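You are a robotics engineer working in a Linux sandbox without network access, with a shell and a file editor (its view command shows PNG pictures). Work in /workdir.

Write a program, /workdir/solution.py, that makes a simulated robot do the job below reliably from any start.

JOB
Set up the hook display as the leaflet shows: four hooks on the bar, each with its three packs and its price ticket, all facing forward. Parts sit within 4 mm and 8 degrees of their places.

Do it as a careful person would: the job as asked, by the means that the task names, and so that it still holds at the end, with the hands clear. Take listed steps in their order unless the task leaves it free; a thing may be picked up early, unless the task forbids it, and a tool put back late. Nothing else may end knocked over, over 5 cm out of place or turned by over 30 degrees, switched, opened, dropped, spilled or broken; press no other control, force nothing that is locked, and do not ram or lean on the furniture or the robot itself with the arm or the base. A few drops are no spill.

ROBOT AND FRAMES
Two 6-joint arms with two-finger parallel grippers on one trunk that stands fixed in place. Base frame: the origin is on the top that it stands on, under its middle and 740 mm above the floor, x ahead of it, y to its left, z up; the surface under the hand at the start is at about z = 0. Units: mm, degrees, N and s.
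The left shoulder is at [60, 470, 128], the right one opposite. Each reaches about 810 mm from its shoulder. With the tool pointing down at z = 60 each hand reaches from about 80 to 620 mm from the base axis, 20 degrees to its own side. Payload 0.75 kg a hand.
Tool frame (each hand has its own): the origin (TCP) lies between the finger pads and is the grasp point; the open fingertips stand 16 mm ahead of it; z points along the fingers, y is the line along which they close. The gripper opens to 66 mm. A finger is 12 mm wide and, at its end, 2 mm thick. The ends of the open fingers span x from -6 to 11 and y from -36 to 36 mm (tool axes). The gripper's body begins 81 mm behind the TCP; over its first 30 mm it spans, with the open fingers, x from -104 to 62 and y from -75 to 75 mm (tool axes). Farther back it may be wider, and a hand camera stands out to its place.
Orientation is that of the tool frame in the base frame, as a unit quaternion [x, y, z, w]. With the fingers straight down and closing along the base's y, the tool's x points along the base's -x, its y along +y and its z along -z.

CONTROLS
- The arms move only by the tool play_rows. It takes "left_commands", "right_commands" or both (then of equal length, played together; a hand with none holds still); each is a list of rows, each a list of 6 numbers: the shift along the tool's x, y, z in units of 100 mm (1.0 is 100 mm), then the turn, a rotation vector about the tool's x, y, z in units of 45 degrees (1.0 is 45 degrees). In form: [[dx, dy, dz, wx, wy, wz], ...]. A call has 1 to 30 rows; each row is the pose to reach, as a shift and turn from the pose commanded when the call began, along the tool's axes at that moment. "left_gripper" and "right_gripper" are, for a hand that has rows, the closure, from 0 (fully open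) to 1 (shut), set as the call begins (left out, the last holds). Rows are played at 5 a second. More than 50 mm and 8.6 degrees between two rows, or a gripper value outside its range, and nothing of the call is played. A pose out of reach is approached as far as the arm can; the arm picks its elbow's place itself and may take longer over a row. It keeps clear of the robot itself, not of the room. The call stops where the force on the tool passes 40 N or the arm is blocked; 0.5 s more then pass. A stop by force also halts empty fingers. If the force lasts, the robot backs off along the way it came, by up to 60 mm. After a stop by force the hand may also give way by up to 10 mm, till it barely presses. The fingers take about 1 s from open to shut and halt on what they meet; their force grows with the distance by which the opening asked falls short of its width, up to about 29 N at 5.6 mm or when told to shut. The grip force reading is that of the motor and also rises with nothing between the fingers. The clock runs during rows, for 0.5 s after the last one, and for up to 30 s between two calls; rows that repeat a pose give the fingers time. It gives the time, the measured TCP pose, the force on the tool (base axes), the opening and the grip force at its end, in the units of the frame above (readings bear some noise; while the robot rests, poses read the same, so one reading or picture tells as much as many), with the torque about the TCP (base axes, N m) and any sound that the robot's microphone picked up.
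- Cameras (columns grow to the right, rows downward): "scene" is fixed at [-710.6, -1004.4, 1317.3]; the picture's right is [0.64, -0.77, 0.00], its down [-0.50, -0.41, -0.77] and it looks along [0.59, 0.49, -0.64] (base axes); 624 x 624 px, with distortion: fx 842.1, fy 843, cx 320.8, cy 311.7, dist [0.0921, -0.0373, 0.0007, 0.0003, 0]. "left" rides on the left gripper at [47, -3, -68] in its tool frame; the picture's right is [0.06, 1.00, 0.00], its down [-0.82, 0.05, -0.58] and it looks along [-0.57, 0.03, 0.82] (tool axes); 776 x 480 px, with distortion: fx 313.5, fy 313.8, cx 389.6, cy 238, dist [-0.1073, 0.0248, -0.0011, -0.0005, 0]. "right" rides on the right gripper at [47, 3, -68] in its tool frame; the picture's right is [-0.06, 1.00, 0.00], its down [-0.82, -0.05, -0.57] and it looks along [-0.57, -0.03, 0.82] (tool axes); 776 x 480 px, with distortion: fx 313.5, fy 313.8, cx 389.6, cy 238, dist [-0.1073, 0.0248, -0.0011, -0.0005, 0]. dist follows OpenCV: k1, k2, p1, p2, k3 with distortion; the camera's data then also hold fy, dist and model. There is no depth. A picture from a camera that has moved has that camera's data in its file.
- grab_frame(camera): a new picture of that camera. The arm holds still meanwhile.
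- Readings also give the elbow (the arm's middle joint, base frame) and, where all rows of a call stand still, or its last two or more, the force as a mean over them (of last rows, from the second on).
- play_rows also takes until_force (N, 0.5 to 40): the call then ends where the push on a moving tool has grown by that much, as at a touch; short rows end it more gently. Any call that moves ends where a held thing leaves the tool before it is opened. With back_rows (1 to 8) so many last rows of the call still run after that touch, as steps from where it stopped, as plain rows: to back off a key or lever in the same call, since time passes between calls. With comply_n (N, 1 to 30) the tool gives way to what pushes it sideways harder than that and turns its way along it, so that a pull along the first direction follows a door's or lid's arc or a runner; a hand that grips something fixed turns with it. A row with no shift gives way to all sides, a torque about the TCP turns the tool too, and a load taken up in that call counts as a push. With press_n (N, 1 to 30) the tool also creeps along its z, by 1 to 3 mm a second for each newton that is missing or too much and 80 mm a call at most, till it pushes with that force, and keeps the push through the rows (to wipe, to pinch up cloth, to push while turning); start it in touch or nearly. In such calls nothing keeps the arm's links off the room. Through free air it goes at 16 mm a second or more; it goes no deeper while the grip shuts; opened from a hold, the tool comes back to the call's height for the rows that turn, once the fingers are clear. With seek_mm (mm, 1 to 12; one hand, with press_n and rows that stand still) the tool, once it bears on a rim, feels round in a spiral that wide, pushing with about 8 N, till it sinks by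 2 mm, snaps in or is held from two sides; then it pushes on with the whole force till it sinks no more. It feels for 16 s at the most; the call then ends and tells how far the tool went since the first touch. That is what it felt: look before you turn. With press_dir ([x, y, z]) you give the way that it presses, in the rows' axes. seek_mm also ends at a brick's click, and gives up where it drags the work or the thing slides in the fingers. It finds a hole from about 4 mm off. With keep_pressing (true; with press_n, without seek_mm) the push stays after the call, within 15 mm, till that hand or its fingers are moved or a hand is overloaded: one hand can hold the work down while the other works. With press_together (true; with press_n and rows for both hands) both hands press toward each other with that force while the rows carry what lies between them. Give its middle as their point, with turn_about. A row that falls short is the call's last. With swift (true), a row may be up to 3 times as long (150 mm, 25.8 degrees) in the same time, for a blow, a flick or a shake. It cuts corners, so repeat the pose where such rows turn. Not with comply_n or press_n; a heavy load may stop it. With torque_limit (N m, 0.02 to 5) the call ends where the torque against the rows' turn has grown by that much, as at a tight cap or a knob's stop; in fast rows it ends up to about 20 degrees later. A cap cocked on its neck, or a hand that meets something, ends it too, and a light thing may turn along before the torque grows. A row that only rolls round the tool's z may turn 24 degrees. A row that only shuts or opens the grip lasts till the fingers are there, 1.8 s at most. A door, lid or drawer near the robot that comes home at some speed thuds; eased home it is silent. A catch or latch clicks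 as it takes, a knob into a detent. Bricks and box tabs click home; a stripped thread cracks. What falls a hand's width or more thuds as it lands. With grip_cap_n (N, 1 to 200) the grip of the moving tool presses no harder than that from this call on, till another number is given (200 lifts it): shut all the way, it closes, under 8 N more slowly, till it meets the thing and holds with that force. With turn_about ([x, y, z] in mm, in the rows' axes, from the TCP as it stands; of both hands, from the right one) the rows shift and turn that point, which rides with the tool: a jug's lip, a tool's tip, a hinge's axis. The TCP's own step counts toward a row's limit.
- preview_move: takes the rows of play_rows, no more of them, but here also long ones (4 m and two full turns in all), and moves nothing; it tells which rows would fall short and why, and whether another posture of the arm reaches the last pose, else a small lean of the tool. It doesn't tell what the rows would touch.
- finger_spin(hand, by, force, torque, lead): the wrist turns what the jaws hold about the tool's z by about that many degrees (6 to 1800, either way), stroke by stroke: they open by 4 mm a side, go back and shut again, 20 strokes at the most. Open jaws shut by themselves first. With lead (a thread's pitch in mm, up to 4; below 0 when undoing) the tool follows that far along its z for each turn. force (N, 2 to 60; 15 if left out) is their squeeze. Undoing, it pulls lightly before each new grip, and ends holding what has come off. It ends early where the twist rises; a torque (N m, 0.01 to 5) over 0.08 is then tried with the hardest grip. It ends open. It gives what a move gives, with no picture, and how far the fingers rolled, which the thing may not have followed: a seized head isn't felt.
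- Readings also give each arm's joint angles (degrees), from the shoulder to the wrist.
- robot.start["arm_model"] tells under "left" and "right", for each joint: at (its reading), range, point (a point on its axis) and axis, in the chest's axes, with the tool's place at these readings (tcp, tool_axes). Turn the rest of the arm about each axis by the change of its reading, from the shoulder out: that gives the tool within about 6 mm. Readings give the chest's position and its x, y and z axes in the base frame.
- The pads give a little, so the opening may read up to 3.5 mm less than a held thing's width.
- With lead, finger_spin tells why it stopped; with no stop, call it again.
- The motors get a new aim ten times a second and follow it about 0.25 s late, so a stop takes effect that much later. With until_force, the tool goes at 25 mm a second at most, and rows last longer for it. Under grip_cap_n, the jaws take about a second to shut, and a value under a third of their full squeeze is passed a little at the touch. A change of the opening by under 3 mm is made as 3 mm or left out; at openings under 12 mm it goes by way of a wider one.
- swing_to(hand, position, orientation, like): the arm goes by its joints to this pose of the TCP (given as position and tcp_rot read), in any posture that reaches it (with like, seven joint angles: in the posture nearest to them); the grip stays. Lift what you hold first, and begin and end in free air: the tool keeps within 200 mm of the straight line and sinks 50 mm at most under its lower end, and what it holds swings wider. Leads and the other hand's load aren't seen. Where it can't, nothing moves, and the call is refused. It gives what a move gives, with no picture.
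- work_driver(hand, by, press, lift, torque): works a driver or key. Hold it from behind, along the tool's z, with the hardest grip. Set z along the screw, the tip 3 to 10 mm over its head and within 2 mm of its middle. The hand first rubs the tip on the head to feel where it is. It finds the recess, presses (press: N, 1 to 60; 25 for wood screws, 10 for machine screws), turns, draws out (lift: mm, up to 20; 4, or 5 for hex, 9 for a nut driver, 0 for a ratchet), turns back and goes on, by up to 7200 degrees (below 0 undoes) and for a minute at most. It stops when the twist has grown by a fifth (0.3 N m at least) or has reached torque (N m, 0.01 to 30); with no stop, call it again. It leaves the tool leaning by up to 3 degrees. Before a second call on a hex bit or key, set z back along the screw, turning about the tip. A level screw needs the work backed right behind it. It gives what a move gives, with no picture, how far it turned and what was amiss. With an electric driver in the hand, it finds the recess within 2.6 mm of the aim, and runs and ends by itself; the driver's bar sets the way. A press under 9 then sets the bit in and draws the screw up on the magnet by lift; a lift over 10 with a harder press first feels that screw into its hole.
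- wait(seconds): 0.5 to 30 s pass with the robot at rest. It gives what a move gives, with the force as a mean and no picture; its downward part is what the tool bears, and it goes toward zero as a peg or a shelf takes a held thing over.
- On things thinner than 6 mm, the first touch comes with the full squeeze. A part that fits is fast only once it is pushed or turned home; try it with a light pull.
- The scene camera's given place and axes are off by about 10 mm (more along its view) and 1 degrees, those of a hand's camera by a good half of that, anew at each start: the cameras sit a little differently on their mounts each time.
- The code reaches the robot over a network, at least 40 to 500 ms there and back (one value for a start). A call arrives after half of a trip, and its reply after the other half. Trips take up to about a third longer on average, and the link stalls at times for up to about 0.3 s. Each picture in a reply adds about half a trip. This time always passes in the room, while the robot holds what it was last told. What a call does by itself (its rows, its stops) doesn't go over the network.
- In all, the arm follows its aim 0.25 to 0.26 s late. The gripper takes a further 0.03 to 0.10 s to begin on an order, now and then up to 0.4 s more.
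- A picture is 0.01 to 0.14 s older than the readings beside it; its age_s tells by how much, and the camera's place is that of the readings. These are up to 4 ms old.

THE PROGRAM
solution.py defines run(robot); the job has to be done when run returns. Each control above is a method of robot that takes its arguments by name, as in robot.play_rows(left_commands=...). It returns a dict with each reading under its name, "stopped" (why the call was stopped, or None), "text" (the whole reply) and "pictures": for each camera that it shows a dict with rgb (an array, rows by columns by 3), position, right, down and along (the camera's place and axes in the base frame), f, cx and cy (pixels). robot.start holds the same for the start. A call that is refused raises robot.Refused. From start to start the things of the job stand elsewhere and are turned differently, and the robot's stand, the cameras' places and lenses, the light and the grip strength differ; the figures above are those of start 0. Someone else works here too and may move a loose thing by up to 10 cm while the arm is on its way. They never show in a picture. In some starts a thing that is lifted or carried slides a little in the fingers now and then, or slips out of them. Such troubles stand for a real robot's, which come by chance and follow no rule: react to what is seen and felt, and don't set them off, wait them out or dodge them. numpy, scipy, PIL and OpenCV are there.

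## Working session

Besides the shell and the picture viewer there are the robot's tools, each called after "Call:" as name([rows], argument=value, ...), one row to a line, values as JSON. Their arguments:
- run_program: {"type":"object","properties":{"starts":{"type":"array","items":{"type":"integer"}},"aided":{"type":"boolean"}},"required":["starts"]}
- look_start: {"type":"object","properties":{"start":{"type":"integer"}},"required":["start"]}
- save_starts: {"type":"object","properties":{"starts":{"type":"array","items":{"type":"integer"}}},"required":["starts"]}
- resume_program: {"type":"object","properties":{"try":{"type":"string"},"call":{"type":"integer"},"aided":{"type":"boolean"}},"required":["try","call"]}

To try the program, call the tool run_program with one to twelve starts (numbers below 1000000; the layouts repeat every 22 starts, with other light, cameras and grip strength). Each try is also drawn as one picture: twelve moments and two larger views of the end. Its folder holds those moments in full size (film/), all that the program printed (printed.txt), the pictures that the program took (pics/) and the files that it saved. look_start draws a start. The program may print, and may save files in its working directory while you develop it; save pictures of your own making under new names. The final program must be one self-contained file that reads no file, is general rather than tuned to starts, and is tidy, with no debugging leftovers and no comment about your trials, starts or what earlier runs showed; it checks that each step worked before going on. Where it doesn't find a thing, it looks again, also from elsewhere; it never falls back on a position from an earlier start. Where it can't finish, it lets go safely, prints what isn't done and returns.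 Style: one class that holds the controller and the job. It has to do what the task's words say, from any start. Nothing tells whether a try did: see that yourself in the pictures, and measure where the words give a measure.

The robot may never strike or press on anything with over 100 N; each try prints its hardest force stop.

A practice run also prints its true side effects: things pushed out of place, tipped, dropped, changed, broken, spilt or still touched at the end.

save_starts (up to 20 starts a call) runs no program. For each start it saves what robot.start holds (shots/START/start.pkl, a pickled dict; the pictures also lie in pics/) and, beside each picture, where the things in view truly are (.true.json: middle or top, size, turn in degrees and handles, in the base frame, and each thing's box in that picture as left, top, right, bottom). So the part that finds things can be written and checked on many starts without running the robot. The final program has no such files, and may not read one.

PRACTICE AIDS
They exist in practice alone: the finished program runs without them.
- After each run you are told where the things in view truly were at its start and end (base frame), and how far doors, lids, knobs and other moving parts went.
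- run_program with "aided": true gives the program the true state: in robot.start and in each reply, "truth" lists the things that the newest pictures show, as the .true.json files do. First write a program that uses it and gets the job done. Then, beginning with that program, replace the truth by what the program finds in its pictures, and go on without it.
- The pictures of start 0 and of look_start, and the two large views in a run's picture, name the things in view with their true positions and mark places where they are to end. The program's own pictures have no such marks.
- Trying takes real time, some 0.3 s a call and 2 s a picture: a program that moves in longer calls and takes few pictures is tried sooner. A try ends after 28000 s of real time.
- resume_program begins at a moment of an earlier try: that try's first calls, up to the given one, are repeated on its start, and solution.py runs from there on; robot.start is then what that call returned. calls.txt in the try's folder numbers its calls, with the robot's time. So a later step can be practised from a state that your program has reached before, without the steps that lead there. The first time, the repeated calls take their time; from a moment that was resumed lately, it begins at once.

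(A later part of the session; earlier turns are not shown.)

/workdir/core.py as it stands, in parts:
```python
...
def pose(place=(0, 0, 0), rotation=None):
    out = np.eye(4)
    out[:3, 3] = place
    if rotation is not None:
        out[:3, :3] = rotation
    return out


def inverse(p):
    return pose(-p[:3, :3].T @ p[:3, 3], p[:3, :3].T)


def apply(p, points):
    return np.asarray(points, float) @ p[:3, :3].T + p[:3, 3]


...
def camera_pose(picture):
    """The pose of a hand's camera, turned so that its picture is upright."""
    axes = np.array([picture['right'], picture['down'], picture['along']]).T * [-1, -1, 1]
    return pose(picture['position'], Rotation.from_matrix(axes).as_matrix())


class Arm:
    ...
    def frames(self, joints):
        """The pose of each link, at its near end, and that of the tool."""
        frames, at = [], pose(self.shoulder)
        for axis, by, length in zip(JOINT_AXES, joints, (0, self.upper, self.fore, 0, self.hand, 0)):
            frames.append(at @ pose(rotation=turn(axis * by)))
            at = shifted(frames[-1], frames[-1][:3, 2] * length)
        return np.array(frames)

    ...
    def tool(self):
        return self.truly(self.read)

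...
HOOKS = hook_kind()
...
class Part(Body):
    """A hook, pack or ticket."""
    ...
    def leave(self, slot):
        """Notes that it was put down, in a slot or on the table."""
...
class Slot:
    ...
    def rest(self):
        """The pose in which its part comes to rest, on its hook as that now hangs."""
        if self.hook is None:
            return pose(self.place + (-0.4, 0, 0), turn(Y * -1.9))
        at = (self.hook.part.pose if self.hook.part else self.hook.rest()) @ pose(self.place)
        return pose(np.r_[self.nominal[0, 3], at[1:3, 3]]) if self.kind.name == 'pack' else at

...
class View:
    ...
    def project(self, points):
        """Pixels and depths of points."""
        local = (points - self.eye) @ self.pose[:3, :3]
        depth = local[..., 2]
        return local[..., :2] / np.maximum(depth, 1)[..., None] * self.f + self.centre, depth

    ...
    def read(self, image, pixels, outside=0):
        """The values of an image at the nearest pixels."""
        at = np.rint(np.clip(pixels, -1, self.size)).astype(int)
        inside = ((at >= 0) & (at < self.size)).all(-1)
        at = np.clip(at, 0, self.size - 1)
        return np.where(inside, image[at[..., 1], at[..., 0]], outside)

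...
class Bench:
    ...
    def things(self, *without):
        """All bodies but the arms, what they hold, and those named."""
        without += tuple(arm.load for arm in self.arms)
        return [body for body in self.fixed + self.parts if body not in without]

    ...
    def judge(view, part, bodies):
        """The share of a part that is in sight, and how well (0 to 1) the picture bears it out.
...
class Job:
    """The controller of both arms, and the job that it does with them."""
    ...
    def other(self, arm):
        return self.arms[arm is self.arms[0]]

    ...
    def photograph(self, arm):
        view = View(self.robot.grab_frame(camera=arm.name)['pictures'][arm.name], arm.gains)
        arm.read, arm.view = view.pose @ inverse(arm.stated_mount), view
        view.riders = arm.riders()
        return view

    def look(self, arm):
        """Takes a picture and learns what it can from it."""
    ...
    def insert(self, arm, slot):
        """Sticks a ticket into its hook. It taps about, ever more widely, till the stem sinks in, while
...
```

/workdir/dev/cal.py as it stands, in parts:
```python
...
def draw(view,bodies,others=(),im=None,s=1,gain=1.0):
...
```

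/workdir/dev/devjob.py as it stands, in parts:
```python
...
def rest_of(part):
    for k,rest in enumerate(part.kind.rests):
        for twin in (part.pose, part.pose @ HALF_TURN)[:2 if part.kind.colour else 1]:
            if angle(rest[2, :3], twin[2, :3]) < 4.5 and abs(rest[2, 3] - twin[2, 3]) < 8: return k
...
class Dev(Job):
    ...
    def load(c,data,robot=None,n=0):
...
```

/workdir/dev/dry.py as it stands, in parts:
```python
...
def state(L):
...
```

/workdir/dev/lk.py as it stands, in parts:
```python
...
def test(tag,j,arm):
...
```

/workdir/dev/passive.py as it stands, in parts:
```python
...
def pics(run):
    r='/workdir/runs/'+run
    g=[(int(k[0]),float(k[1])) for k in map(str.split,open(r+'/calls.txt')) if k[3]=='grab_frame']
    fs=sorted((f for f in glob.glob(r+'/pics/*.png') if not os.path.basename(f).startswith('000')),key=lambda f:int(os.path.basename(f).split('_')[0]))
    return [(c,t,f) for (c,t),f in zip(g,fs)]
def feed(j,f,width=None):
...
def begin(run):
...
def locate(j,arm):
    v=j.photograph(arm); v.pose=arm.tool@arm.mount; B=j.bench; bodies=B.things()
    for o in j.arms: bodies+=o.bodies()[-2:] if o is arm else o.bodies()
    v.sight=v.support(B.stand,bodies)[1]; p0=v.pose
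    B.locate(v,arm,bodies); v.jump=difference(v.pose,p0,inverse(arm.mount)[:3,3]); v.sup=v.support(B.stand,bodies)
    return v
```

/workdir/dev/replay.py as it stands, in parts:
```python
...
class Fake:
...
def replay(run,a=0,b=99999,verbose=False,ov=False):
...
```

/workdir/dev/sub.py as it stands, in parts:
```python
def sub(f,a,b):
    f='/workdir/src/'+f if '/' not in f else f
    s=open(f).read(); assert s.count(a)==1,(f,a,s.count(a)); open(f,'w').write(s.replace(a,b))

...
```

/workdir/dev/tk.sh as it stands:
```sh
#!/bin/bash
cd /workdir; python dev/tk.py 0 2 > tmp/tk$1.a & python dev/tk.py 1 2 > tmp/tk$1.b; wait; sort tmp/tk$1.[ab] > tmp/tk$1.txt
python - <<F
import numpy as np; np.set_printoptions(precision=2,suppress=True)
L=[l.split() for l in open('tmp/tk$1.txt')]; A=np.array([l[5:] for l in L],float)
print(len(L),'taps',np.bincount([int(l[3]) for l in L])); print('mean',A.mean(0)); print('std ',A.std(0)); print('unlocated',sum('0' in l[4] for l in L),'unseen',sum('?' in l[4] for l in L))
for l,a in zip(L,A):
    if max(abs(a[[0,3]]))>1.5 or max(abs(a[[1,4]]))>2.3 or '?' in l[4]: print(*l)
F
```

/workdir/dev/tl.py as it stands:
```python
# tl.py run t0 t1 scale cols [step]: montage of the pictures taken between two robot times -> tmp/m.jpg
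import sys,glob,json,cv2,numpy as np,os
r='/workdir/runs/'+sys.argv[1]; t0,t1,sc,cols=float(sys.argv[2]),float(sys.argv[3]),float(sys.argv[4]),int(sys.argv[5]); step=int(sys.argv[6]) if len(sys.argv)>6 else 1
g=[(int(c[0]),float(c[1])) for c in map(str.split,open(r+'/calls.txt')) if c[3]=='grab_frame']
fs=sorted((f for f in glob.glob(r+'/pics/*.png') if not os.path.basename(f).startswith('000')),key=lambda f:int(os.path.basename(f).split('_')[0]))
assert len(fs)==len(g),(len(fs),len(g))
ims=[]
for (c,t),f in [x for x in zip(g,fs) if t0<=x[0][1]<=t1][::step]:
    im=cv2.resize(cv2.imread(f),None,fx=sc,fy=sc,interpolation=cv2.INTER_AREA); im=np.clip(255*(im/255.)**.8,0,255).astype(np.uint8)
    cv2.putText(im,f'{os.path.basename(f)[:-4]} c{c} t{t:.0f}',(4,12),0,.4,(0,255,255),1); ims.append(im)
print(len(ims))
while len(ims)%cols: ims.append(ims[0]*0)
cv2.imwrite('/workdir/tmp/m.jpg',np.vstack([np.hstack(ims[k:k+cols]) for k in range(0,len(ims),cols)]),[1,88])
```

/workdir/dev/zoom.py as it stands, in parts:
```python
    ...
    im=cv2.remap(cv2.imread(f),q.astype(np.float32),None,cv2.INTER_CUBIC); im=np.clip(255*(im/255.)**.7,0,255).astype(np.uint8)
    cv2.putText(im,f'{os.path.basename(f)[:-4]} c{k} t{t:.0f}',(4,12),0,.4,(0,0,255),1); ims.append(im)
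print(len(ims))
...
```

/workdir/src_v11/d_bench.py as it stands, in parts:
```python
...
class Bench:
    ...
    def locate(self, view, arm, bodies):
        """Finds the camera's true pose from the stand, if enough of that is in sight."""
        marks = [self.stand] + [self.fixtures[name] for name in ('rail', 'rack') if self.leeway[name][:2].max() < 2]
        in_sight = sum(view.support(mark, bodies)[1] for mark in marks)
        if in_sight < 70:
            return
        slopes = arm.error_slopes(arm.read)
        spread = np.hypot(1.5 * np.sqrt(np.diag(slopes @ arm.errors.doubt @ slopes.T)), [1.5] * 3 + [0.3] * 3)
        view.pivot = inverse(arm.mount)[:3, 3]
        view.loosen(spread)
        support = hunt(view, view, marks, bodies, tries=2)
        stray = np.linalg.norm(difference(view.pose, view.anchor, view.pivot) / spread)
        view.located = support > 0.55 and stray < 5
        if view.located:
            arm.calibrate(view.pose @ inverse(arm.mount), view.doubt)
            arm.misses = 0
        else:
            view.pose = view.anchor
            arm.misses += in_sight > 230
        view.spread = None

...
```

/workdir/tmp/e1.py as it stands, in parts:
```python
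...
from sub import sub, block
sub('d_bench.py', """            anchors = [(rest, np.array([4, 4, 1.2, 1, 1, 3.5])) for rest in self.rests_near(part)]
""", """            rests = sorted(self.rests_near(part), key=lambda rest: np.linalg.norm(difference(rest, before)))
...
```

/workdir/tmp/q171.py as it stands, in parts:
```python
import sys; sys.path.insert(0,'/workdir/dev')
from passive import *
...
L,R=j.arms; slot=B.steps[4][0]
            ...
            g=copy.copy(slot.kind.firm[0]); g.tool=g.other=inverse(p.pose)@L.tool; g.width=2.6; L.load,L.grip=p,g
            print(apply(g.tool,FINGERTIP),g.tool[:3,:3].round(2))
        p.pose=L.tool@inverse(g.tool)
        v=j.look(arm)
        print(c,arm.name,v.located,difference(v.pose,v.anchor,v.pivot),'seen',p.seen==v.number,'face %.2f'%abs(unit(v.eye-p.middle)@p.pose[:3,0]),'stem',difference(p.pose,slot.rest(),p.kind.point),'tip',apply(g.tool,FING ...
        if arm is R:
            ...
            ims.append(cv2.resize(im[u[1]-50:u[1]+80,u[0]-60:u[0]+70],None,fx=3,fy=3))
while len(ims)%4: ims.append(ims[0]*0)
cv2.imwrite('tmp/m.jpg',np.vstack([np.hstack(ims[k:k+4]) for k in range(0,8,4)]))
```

```bash
cd /workdir; cat > dev/lkshow.py <<'E'
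import sys,numpy as np
for f in sys.argv[1:]:
    for l in open(f):
        l=l.split(); a=np.array(l[1:],float).reshape(-1,3,2)
        print(l[0][-14:].rjust(14),' | '.join(' '.join('%5.1f/%2d'%(x,min(s*100,99)) for x,s in g) for g in a))
E
python dev/lkshow.py tmp/lk.[ab]
cat > tmp/r171.py <<'E'
exec(open('tmp/q171.py').read().replace("        v=j.look(arm)\n","        if arm is L and c>885: lk.test(str(c),j,arm); p.pose=L.tool@inverse(g.tool); continue\n        v=j.look(arm); continue\n").replace("ims=[]\n","import lk\n").split('while len')[0].replace("print(apply(g.tool","(apply(g.tool"))
E
python tmp/r171.py > tmp/lk.c; python dev/lkshow.py tmp/lk.c
```

```text
tart110:604:ry   0.2/86   0.2/88   0.3/86 |   0.3/80   0.3/80   0.3/81 |   0.5/80   0.4/79   0.5/81
tart111:566:ry  -0.2/88  -0.4/89  -0.1/89 |   0.0/77  -0.0/77   0.1/77 |   0.3/86   0.3/86   0.4/86
tart112:606:ry  -0.3/81  -0.4/82  -0.3/83 |  -0.2/75  -0.2/75  -0.2/74 |  -0.3/83  -0.3/83  -0.3/83
tart114:622:ry   0.1/97   0.1/97   0.2/97 |   0.2/78   0.2/78   0.2/79 |   0.4/76   0.2/75   0.6/77
tart115:606:ry  -0.1/96  -0.2/96  -0.0/98 |  -0.1/83  -0.2/84  -0.1/83 |  -0.1/80  -0.1/80  -0.1/80
tart117:666:ry   0.1/82   0.0/82   0.1/82 |   0.1/72   0.1/72   0.2/73 |   0.1/78   0.1/78   0.1/79
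tart121:666:ry  -0.0/82  -0.1/82   0.0/81 |  -0.1/75  -0.2/74  -0.1/76 |   0.1/80   0.1/80   0.1/80
tart122:695:rr  -0.2/80  -0.3/85  -0.1/80 |   0.2/77   0.2/76   0.3/76 |  -0.1/76  -0.1/76  -0.0/77
tart123:592:ry   0.0/87  -0.1/86   0.1/88 |   0.1/78   0.0/77   0.2/78 |   0.0/83   0.0/83   0.1/83
tart124:548:ry  -0.1/93  -0.2/93   0.1/94 |  -0.1/79  -0.1/78  -0.1/80 |  -0.1/76  -0.1/76  -0.1/76
tart126:569:ry  -0.2/92  -0.2/91   0.3/82 |   0.2/79   0.2/77   0.2/80 |   0.2/66   0.1/65   0.4/67
tart201:527:ry   0.0/93  -0.1/96   0.2/95 |   0.3/75   0.2/73   0.3/74 |   0.2/70   0.3/64   0.4/65
tart204:603:rr  -0.1/91  -0.2/90  -0.1/91 |  -0.2/78  -0.2/78  -0.1/78 |  -0.3/80  -0.3/80  -0.2/81
tart206:824:lg   0.2/87   0.1/88   0.3/88 |   0.2/78   0.2/78   0.3/78 |   0.2/81   0.2/81   0.2/81
tart207:788:rr  -0.3/70  -0.5/69  -0.2/71 |  -0.4/70  -0.5/70  -0.4/70 |  -0.4/74  -0.5/74  -0.4/74
tart208:692:rr  -0.2/88  -0.3/87  -0.2/88 |   0.1/81  -0.0/81   0.1/81 |  -0.0/76  -0.1/76   0.0/76
tart213:688:rr  -0.1/88  -0.1/87  -0.0/85 |  -0.1/75  -0.1/75  -0.1/75 |  -0.0/63  -0.1/63  -0.0/64
tart215:642:rr   0.1/82  -7.4/47   0.2/84 |   0.2/77   0.2/78   0.3/77 |   0.1/81   0.1/82   0.2/81
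tart216:688:rr   0.2/82   0.2/83   0.3/82 |   0.2/76   0.1/76   0.2/75 |   0.2/80   0.2/80   0.2/79
tart217:784:lg   0.1/83   0.0/82   0.2/83 |   0.1/76   0.1/76   0.1/77 |   0.1/73   0.0/63   0.1/73
tart218:787:rb   0.3/79   0.1/79   0.4/79 |   0.3/73   0.2/73   0.3/73 |   0.4/70   0.4/69   0.5/71
tart219:746:lb  -0.1/78  -0.2/78   0.1/78 |   1.0/76   0.9/74   1.0/77 |   1.1/74   1.0/74   1.1/74
tart235:729:lg   0.2/81   0.1/80   0.3/82 |   0.2/77   0.1/77   0.2/77 |   0.1/77  -0.0/78   0.1/78
tart110:648:rr   1.1/82   0.0/82   1.1/82 |   0.1/79   0.1/77   0.5/78 |   0.9/81   0.3/83   1.0/80
tart111:607:rr  -0.1/91  -0.2/90  -0.1/89 |   0.1/80   0.1/80   0.4/75 |  -0.1/84  -0.2/84  -0.1/85
tart112:637:rr  -0.0/80  -0.1/80   0.1/80 |  -0.0/74  -0.1/76   0.0/74 |   0.3/64   0.2/64   0.3/64
tart114:654:rr   0.1/94   0.1/95   0.1/95 |   0.1/79   0.1/79   0.2/78 |   0.1/72   0.1/72   0.4/73
tart115:665:rr  -0.2/94  -0.2/93  -0.1/93 |  -0.1/76  -0.2/76  -0.1/77 |  -0.3/77  -0.3/76  -0.2/78
tart117:702:rr   0.3/72   0.2/73   0.4/73 |   0.3/66   0.2/68   0.2/67 |   0.2/71   0.1/71   0.2/72
tart121:710:rr   0.2/72   0.1/74   0.3/72 |   0.8/69   0.2/63   0.9/67 |   0.7/73   0.3/69   0.7/73
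tart122:730:ry  -0.0/96  -0.1/95   0.1/95 |   0.2/85   0.1/83   0.2/85 |   0.2/74   0.1/74   0.2/74
tart123:645:rr  -0.3/84  -0.3/83  -0.3/84 |  -0.1/75  -0.1/75  -0.1/76 |  -0.1/77  -0.1/76  -0.1/77
tart124:581:rr  -0.1/89  -0.3/87   0.1/90 |  -0.0/82  -0.1/82   0.1/82 |  -0.1/71  -0.2/71  -0.1/71
tart126:604:rr  -0.1/93  -0.1/94  -0.1/93 |  -0.1/79  -0.1/79  -0.1/80 |  -0.1/79  -0.1/80  -0.0/80
tart201:562:rg   0.0/78  -0.1/77   0.1/76 |  -0.3/72  -0.3/71  -0.1/71 |  -0.2/72  -0.2/71  -0.2/67
tart204:633:rb  -0.5/92  -0.6/93  -0.4/93 |  -0.6/77  -0.6/77  -0.5/76 |   0.2/79  -0.4/81   0.3/78
tart206:882:lb   0.2/86   0.1/85   0.3/86 |   0.2/79   0.1/78   0.2/79 |   0.1/76   0.1/77   0.1/76
tart207:832:lg  -0.1/87  -0.2/88  -0.0/87 |  -0.2/67  -0.2/67  -0.1/67 |  -0.1/62  -0.2/62  -0.1/62
tart208:743:lg   0.1/81   0.0/81   0.2/82 |   0.1/76   0.0/76   0.1/76 |   0.1/73   0.1/72   0.1/73
tart213:730:lg   0.1/90   0.0/90   0.2/89 |   0.1/79   0.0/79   0.1/79 |  -0.1/73  -0.1/74  -0.0/74
tart215:673:rb   0.0/74  -0.0/73   0.1/76 |   0.1/73   0.0/72   0.1/74 |   0.1/76   0.0/76   0.1/77
tart216:718:rb   0.2/73   0.2/73   0.4/79 |   0.4/75   0.2/73   0.4/75 |   0.1/72   0.1/72   0.1/72
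tart217:817:rb  -0.1/87  -0.1/88  -0.1/87 |  -0.2/84  -0.2/84  -0.1/84 |  -0.2/83  -0.3/84  -0.2/83
tart218:836:lg  -0.1/81  -0.4/81   0.7/88 |   0.2/78   0.1/77   0.4/74 |   0.4/76   0.3/76   0.5/75
tart219:793:lg  -0.9/68  -1.1/63   0.7/63 |   0.4/76   0.4/76   0.5/75 |   0.5/74   0.5/76   0.5/75
tart235:774:lb   0.1/86   0.0/86   0.2/87 |   0.1/79   0.1/79   0.1/79 |   0.0/71  -0.0/71   0.0/71
           890   4.8/78  -5.9/86   1.9/85 |  -0.2/73  -0.3/72  -0.2/73 |  -0.1/82  -0.1/82  -0.1/82
           903  -0.1/77  -0.3/75  -0.0/80 |  -0.3/78  -0.4/77  -0.3/78 |  -0.2/83  -0.2/83  -0.2/83
           920  -0.1/77  -7.6/75   0.1/75 |  -0.2/78  -0.3/77  -0.2/78 |  -0.4/83  -0.4/83  -0.4/83
           943  -0.0/78  -7.5/81   0.1/81 |  -0.2/74  -0.2/72  -0.1/78 |  -0.1/76  -0.1/76  -0.0/76
           968  -0.2/77  -6.3/73   1.1/86 |  -0.2/72  -0.3/71  -0.2/73 |  -0.2/76  -0.2/76  -0.1/75
           982  -0.3/81  -0.4/80  -0.0/83 |  -0.4/77  -0.4/76  -0.3/77 |  -0.2/72  -0.7/67  -0.2/72
           999  -0.1/81  -0.2/78  -0.0/81 |  -0.2/76  -0.2/73  -0.2/76 |   0.0/76  -0.0/75   0.1/77
```

```bash
cd /workdir; cat > tmp/e2.py <<'E'
import sys; sys.path.insert(0,'dev')
from sub import sub, block
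sub('d_bench.py', '''        """Finds the camera's true pose from the stand, if enough of that is in sight."""
        marks = [self.stand] + [self.fixtures[name] for name in ('rail', 'rack') if self.leeway[name][:2].max() < 2]
''', '''        """Finds the camera's true pose from the stand, if enough of that is in sight. A ticket in the
        hand leaves only some parallel edges of it to see, so the hooks have to tell these apart."""
        marks = [self.stand] + [self.fixtures[name] for name in ('rail', 'rack') if self.leeway[name][:2].max() < 2]
        if arm.load and arm.load.kind.name == 'ticket':
            marks += [slot.part for slot in self.steps[0] if slot.done]
''')
E
python tmp/e2.py; dev/build.sh; (dev/tk.sh 12 > tmp/tk12.out 2>&1 &) ; grep -n wait runs/055_start170/calls.txt; ls tmp/tk*.txt; ls runs/055_start170/film
```

```text
195:195 375.5 s wait
236:236 458.1 s wait
1237:1237 3046.7 s wait
tmp/tk0.txt
tmp/tk1.txt
tmp/tk20.txt
00_0s.png
01_67s.png
02_162s.png
03_263s.png
04_510s.png
05_813s.png
06_1131s.png
07_1400s.png
08_1923s.png
09_2372s.png
10_3067s.png
11_3295s.png
```

View /workdir/runs/055_start170/film.png

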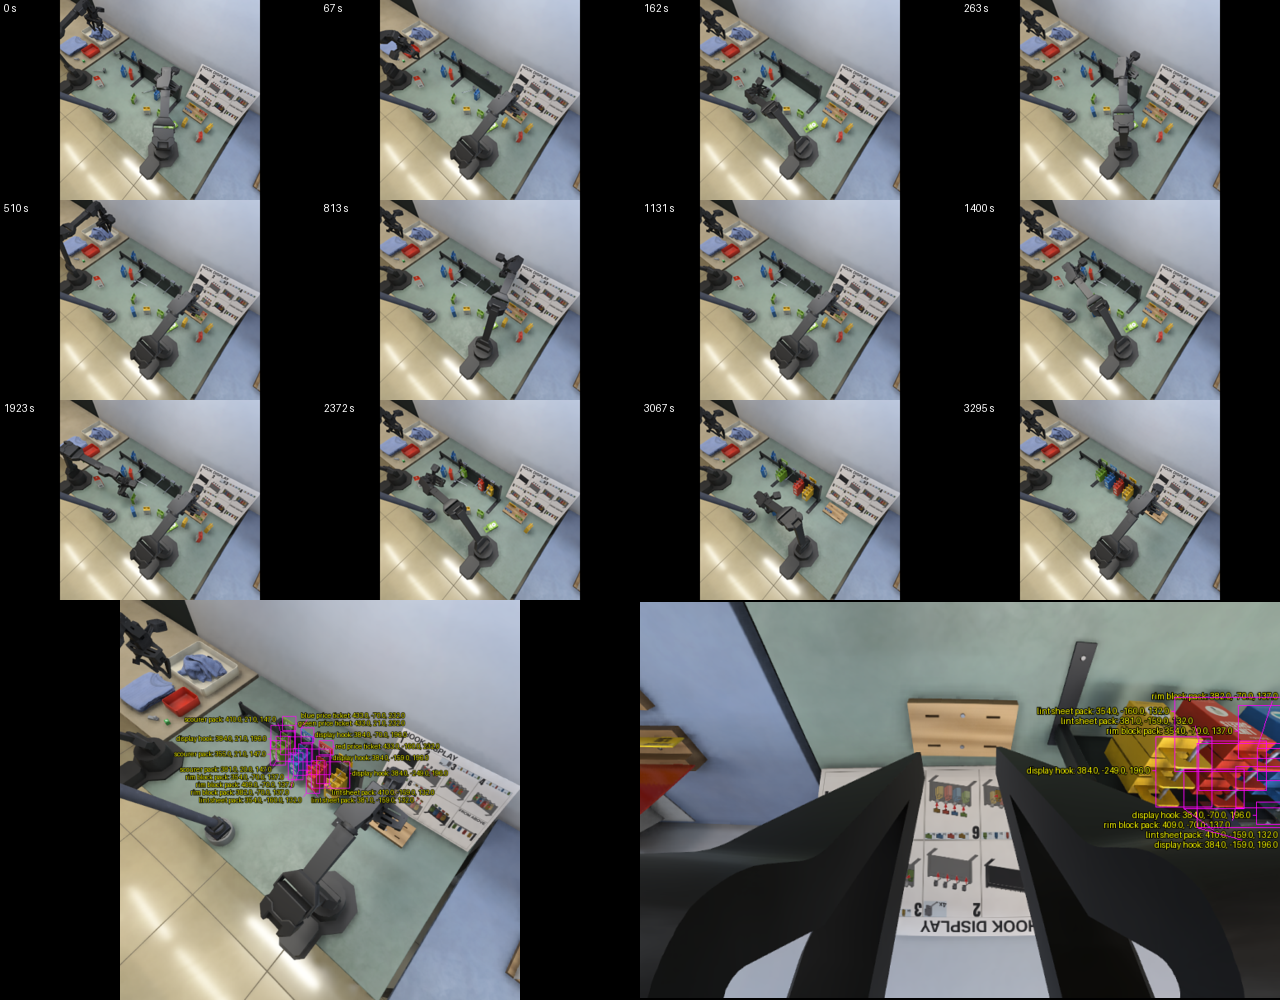

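```bash
cd /workdir; python dev/tl.py 055_start170 445 560 0.5 4
```

```text
13
```

View /workdir/tmp/m.jpg

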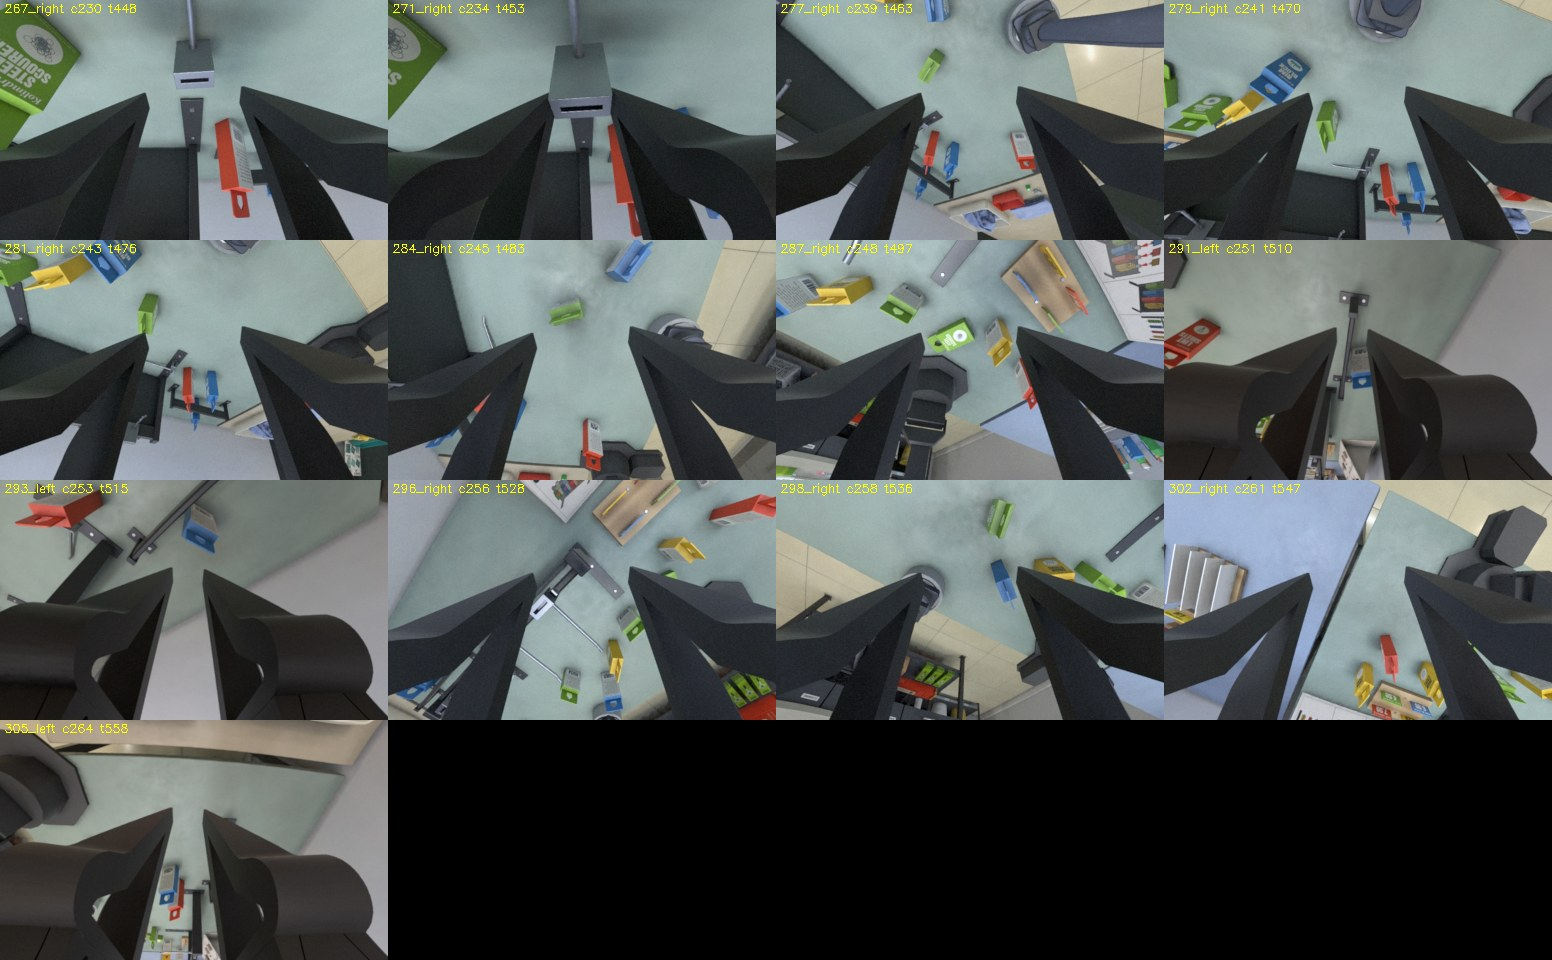

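```bash
cd /workdir; cat > dev/near.py <<'E'
# near.py run x y z half t0 t1 maxdist cols : crops about a point from the pictures that are near it
import sys,glob,json,cv2,numpy as np,os
r='/workdir/runs/'+sys.argv[1]; c=np.array(list(map(float,sys.argv[2:5]))); half,t0,t1,D=map(float,sys.argv[5:9]); cols=int(sys.argv[9])
g=[(int(k[0]),float(k[1])) for k in map(str.split,open(r+'/calls.txt')) if k[3]=='grab_frame']
fs=sorted((f for f in glob.glob(r+'/pics/*.png') if not os.path.basename(f).startswith('000')),key=lambda f:int(os.path.basename(f).split('_')[0]))
ims=[]; N=1500//cols
for (k,t),f in [x for x in zip(g[-len(fs):],fs) if t0<=x[0][1]<=t1]:
    p=json.load(open(f[:-3]+'json')); R=np.array([p['right'],p['down'],p['along']]); e=np.array(p['position'])
    l=R@(c-e)
    if l[2]<30 or abs(l[0]/l[2])>1.2 or abs(l[1]/l[2])>.75 or np.linalg.norm(l)>D or (l[1]/l[2]>0 and abs(l[0]/l[2])>.4): continue
    w=(c-e)/np.linalg.norm(c-e); a=np.cross(w,[0,0,1]); a/=np.linalg.norm(a); u=np.cross(w,a)
    G=np.stack(np.meshgrid(np.linspace(-half,half,N),np.linspace(-half,half,N)),-1)
    P=(c+G[...,:1]*a+G[...,1:]*u-e)@R.T; q=P[...,:2]/np.maximum(P[...,2:],1); r2=(q**2).sum(-1,keepdims=True)
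    q=q*(1+p['dist'][0]*r2+p['dist'][1]*r2**2)*p['f']+[p['cx'],p['cy']]
    im=cv2.remap(cv2.imread(f),q.astype(np.float32),None,cv2.INTER_CUBIC); im=np.clip(255*(im/255.)**.7,0,255).astype(np.uint8)
    cv2.putText(im,f'{os.path.basename(f)[:-4]} c{k} t{t:.0f}',(4,12),0,.4,(0,0,255),1); ims.append(im)
print(len(ims)); ims=[ims[int(k)] for k in np.linspace(0,len(ims)-1,min(len(ims),cols*4))]
while len(ims)%cols: ims.append(ims[0]*0)
cv2.imwrite('/workdir/tmp/m.jpg',np.vstack([np.hstack(ims[k:k+cols]) for k in range(0,len(ims),cols)]),[1,88])
E
python dev/near.py 055_start170 350 55 15 95 458 2000 360 7
```

```text
47
```

View /workdir/tmp/m.jpg

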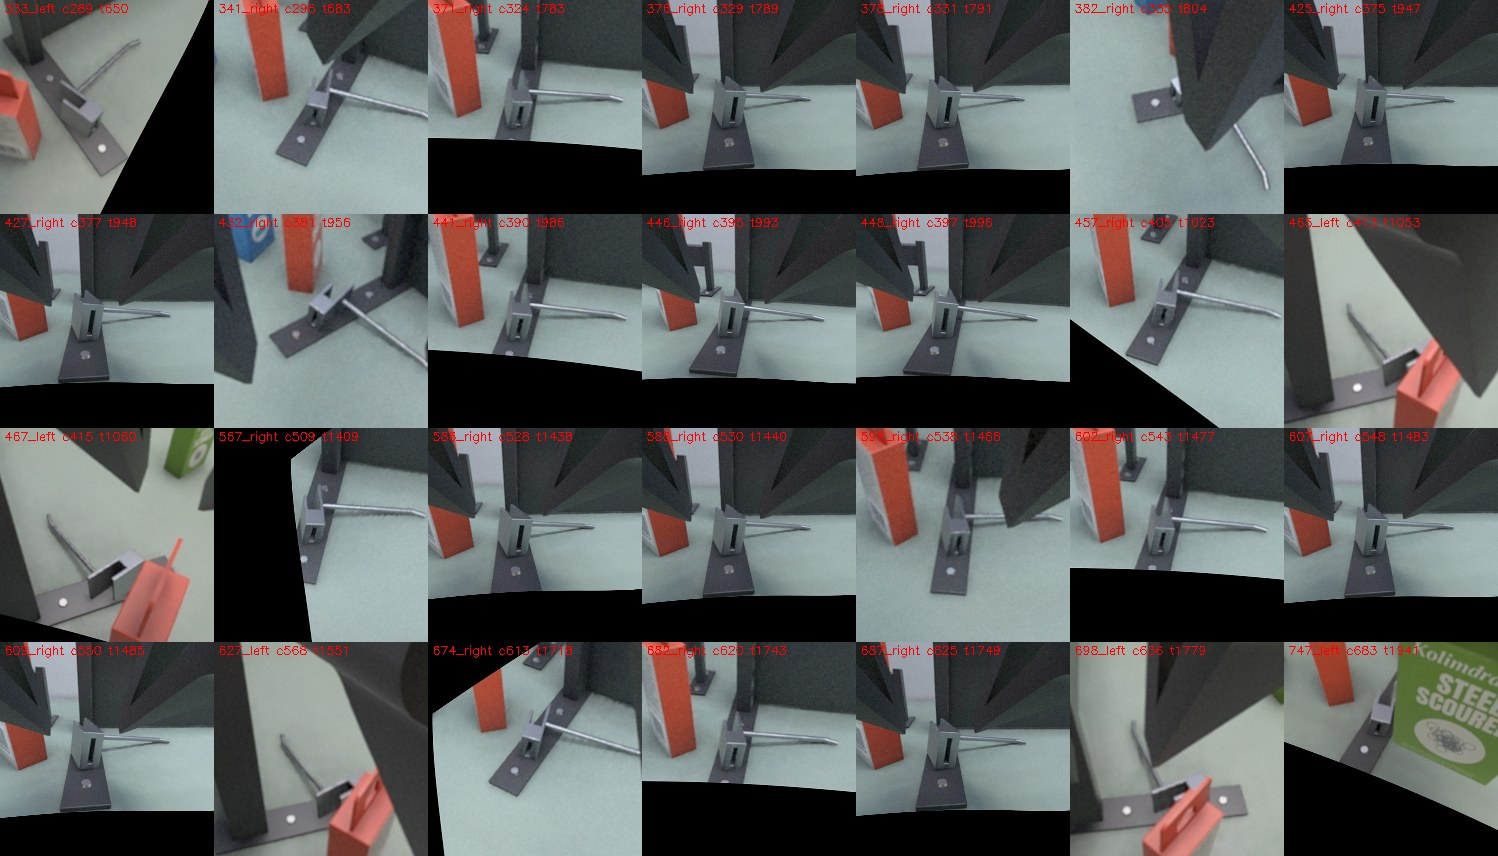

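```bash
cd /workdir; cat > tmp/p170.py <<'E'
import sys; sys.path.insert(0,'/workdir/dev')
from passive import *
run='055_start170'; f0='tmp/p170.pkl'
if not os.path.exists(f0):
    j,P=begin(run)
    for c,t,f in P[:12]: j.look(feed(j,f,66))
    for k,(c,t,f) in enumerate(P):
        if k<12 or c>236 or c%2: continue
        arm=feed(j,f); j.other(arm).read=j.other(arm).frames(j.other(arm).parked)[5]; v=locate(j,arm)
    B=j.bench; B.parts=[p for p in B.parts if p.kind is not HOOKS]
    for s in [B.steps[0][k] for k in (0,2,3)]:
        p=Part(s.kind,s.rest()); p.leave(s); p.doubt_left=0; B.parts.append(p)
    d=Dev.__new__(Dev); vars(d).update(vars(j)); open(f0,'wb').write(d.state())
d=Dev.load(f0); j=Job.__new__(Job); vars(j).update(vars(d)); j.robot=replay.Fake(); B=j.bench
ims=[]
for c,t,f in pics(run):
    if int(sys.argv[1])<c<=int(sys.argv[2]):
        arm=feed(j,f); j.other(arm).read=j.other(arm).frames(j.other(arm).parked)[5]; v=j.look(arm)
        H=[p for p in B.parts if p.kind is HOOKS and not p.slot]
        print(c,arm.name,v.located,[s.filled for s in B.steps[0]],[(p.middle,B.rest_of(p),p.pose[2,:3].round(2),p.seen==v.number,np.round(B.judge(v,p,B.things()),2).tolist(),round(p.doubt_left,2)) for p in H])
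        for p in H:
            u=v.project(p.middle)[0].astype(int)
            if (u>0).all() and (u<v.size).all():
                im=cv2.copyMakeBorder(draw(v,[B.stand,p],gain=1.5),200,200,200,200,0); r=int(np.clip(313*80/np.linalg.norm(p.middle-v.eye),40,200))
                im=cv2.resize(im[u[1]+200-r:u[1]+200+r,u[0]+200-r:u[0]+200+r],(375,375)); cv2.putText(im,str(c),(4,20),0,.7,(0,0,255),2); ims.append(im)
ims=ims[-12:]
while len(ims)%4: ims.append(ims[0]*0)
cv2.imwrite('tmp/m.jpg',np.vstack([np.hstack(ims[k:k+4]) for k in range(0,len(ims),4)]))
E
time python tmp/p170.py 236 333; cat tmp/tk12.out
```

```text
origin [ 441.8 -119.9   -0. ] [array([ 0. ,  5.3, -1.6, -0.4, -0.2, -0. ]), array([-3.9,  2.1,  8.1, -0. , -0.2,  0.4])]
239 right True [np.True_, False, np.True_, np.True_] []
241 right True [np.True_, False, np.True_, np.True_] []
243 right True [np.True_, False, np.True_, np.True_] []
245 right True [np.True_, False, np.True_, np.True_] []
248 right True [np.True_, False, np.True_, np.True_] []
251 left True [np.True_, False, np.True_, np.True_] []
253 left True [np.True_, False, np.True_, np.True_] []
256 right True [np.True_, False, np.True_, np.True_] []
258 right True [np.True_, False, np.True_, np.True_] []
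261 right True [np.True_, False, np.True_, np.True_] []
264 left True [np.True_, False, np.True_, np.True_] []
266 left True [np.True_, False, np.True_, np.True_] []
268 left True [np.True_, False, np.True_, np.True_] []
272 right True [np.True_, False, np.True_, np.True_] []
274 right True [np.True_, False, np.True_, np.True_] []
276 right True [np.True_, False, np.True_, np.True_] []
278 right True [np.True_, False, np.True_, np.True_] []
280 right True [np.True_, False, np.True_, np.True_] []
282 right True [np.True_, False, np.True_, np.True_] []
284 right True [np.True_, False, np.True_, np.True_] []
287 left True [np.True_, False, np.True_, np.True_] []
289 left True [np.True_, False, np.True_, np.True_] [(array([381.2,  32.5,  10.7]), None, array([ 0.1, -1. , -0. ]), True, [1.0, 0.82], 1.0)]
292 right True [np.True_, False, np.True_, np.True_] [(array([381.2,  32.5,  10.7]), None, array([ 0.1, -1. , -0. ]), False, [0.0, 0.0], 1.0)]
294 right True [np.True_, False, np.True_, np.True_] [(array([382.2,  30.9,  15.1]), 3, array([ 0., -1., -0.]), True, [0.82, 0.61], np.float64(0.7))]
296 right True [np.True_, False, np.True_, np.True_] [(array([379. ,  32.5,  14.5]), 3, array([ 0., -1., -0.]), True, [0.98, 0.67], np.float64(0.28))]
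300 left True [np.True_, False, np.True_, np.True_] [(array([379. ,  32.5,  14.5]), 3, array([ 0., -1., -0.]), False, [0.0, 0.0], np.float64(0.28))]
302 left True [np.True_, False, np.True_, np.True_] [(array([382.4,  32. ,  14.7]), 3, array([ 0., -1.,  0.]), True, [0.82, 0.6], np.float64(0.2))]
304 left True [np.True_, False, np.True_, np.True_] [(array([382.4,  32. ,  14.7]), 3, array([ 0., -1.,  0.]), True, [0.41, 0.77], np.float64(0.2))]
307 right True [np.True_, False, np.True_, np.True_] [(array([382.4,  32. ,  14.7]), 3, array([ 0., -1.,  0.]), False, [0.0, 0.0], np.float64(0.2))]
310 right False [np.True_, False, np.True_, np.True_] [(array([382.4,  32. ,  14.7]), 3, array([ 0., -1.,  0.]), False, [0.0, 0.0], np.float64(0.2))]
314 left False [np.True_, False, np.True_, np.True_] [(array([382.4,  32. ,  14.7]), 3, array([ 0., -1.,  0.]), False, [0.0, 0.0], np.float64(0.2))]
317 right True [np.True_, False, np.True_, np.True_] [(array([382.4,  32. ,  14.7]), 3, array([ 0., -1.,  0.]), False, [0.55, 0.6], np.float64(0.2))]
319 right True [np.True_, False, np.True_, np.True_] [(array([377.7,  30.8,  15.2]), 3, array([ 0., -1., -0.]), True, [0.95, 0.75], np.float64(0.06))]
321 right True [np.True_, False, np.True_, np.True_] [(array([378.1,  31.7,  15. ]), 3, array([ 0., -1., -0.]), True, [0.98, 0.76], np.float64(0.01))]
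324 right True [np.True_, False, np.True_, np.True_] [(array([377.1,  32.8,  15.1]), 3, array([ 0., -1.,  0.]), True, [1.0, 0.58], np.float64(0.01))]
327 right True [np.True_, False, np.True_, np.True_] [(array([377.1,  32.8,  15.1]), 3, array([ 0., -1.,  0.]), False, [1.0, 0.37], np.float64(0.01))]
329 right True [np.True_, False, np.True_, np.True_] [(array([383.5,  32.5,  12.9]), None, array([ 0.2, -1. ,  0. ]), True, [1.0, 0.83], np.float64(0.0))]
331 right True [np.True_, False, np.True_, np.True_] [(array([385. ,  32.1,  15.4]), None, array([ 0.1, -1. , -0. ]), True, [0.99, 0.64], np.float64(0.0))]
333 right True [np.True_, False, np.True_, np.True_] [(array([385. ,  32.1,  15.4]), None, array([ 0.1, -1. , -0. ]), True, [1.0, 0.38], np.float64(0.0))]
real	4m18.678s
user	2m35.037s
sys	0m10.401s
```

View /workdir/tmp/m.jpg

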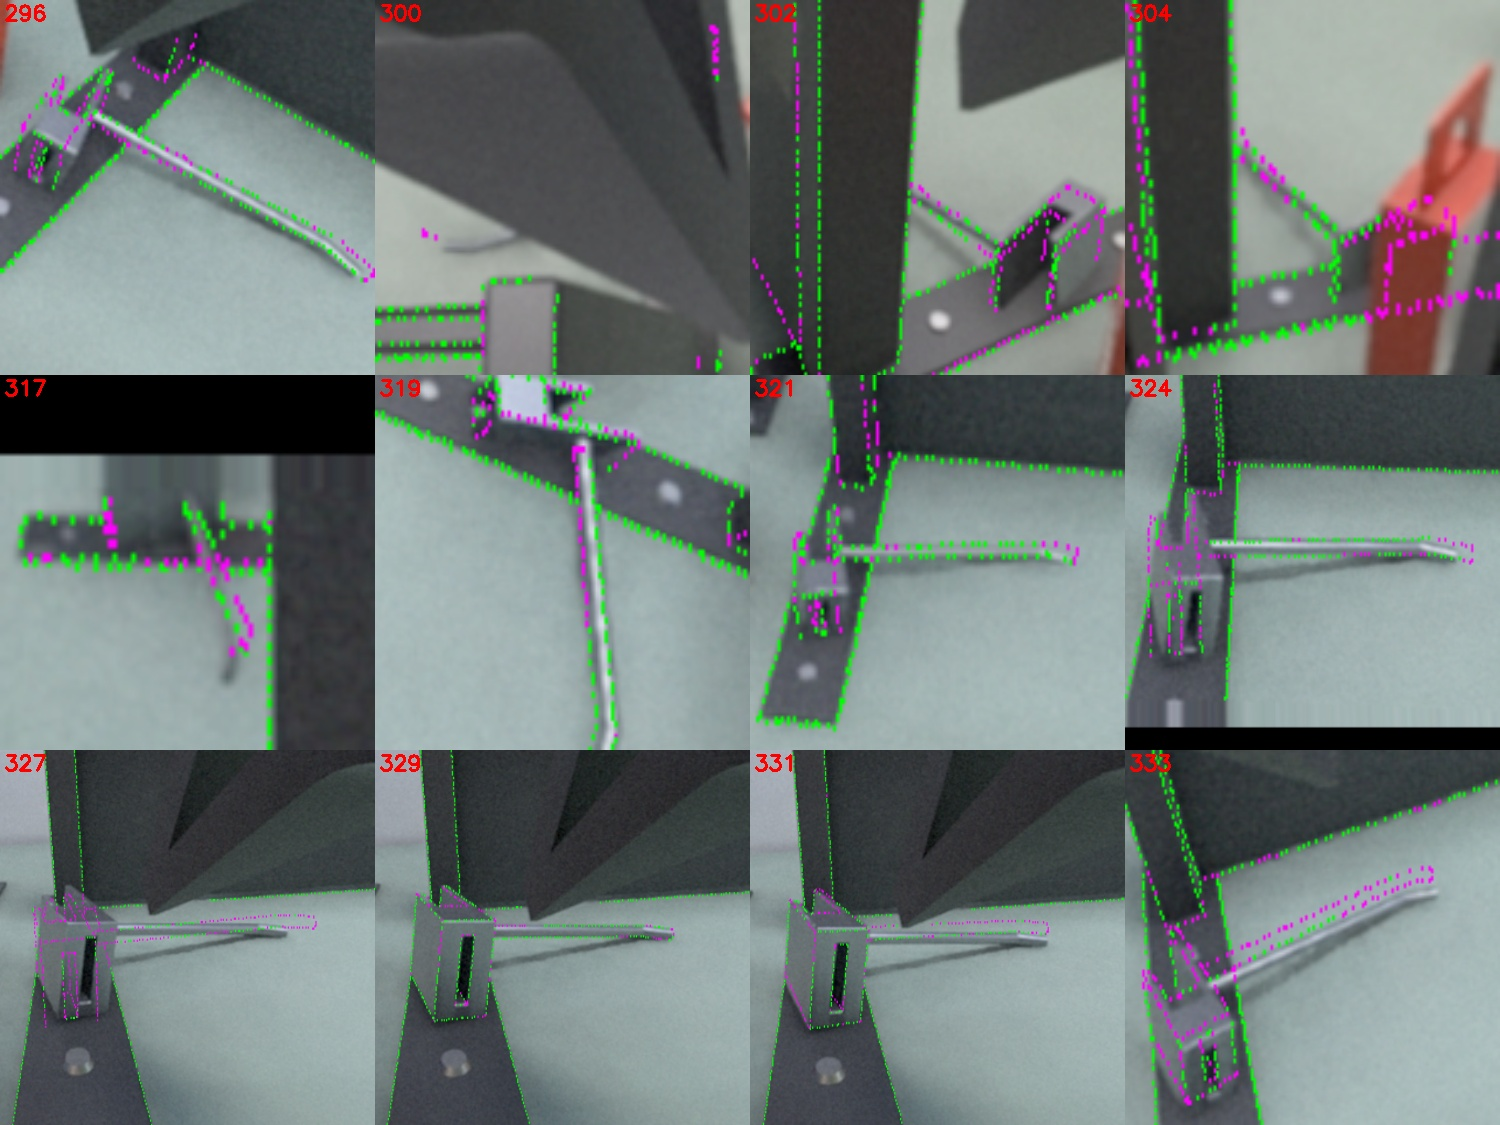

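```bash
cd /workdir; cat tmp/tk12.out; python - <<'E'
import numpy as np
for n in (20,):
    L=[l.split() for l in open(f'tmp/tk{n}.txt')]; A=np.array([l[5:] for l in L],float); print(len(L),A.mean(0).round(2),A.std(0).round(2),sum('0' in l[4] for l in L))
import json,glob
for s in (4,18):
    for f in glob.glob(f'shots/{s}/pics/*scene.true.json'):
        print([(t['centre'],t.get('tilt'),t['size']) for t in json.load(open(f)) if 'hook' in t['name']])
E
grep -h "true display hook" runs/0[34]*/log.txt | grep -o "tilt.*" | sort | uniq -c; python - <<'E'
import pickle,glob,collections
C=collections.Counter()
for r in glob.glob('/workdir/runs/0[34]*_start*'):
    S=set()
    for f in sorted(glob.glob(r+'/st/look*.pkl'))[:110:3]:
        for t in pickle.load(open(f,'rb'))[3] or []:
            if 'hook' in t['name'] and t['centre'][2]<32 and t.get('tilt',0)>20: S.add((tuple(t['centre']),t['tilt']))
    for c,t in S: C[c[2],t]+=1
print(C)
E
```

```text
90 [-0.16  0.03  1.53 -0.1   0.18  1.42 -1.82  0.08  0.16] [ 0.45  0.97  6.43  0.45  0.87  6.35 18.72  0.81  0.88] 4
     34 tilt 0
     86 tilt 1
      1 tilt 14
      7 tilt 167
    408 tilt 2
      1 tilt 38
    128 tilt 9
     15 tilt 90
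Counter({(15.0, 90): 16, (13.0, 167): 13, (10.0, 90): 5, (23.0, 180): 3, (13.0, 90): 1, (11.0, 90): 1})Traceback (most recent call last):
  File "<stdin>", line 7, in <module>
TypeError: string indices must be integers, not 'str'
```

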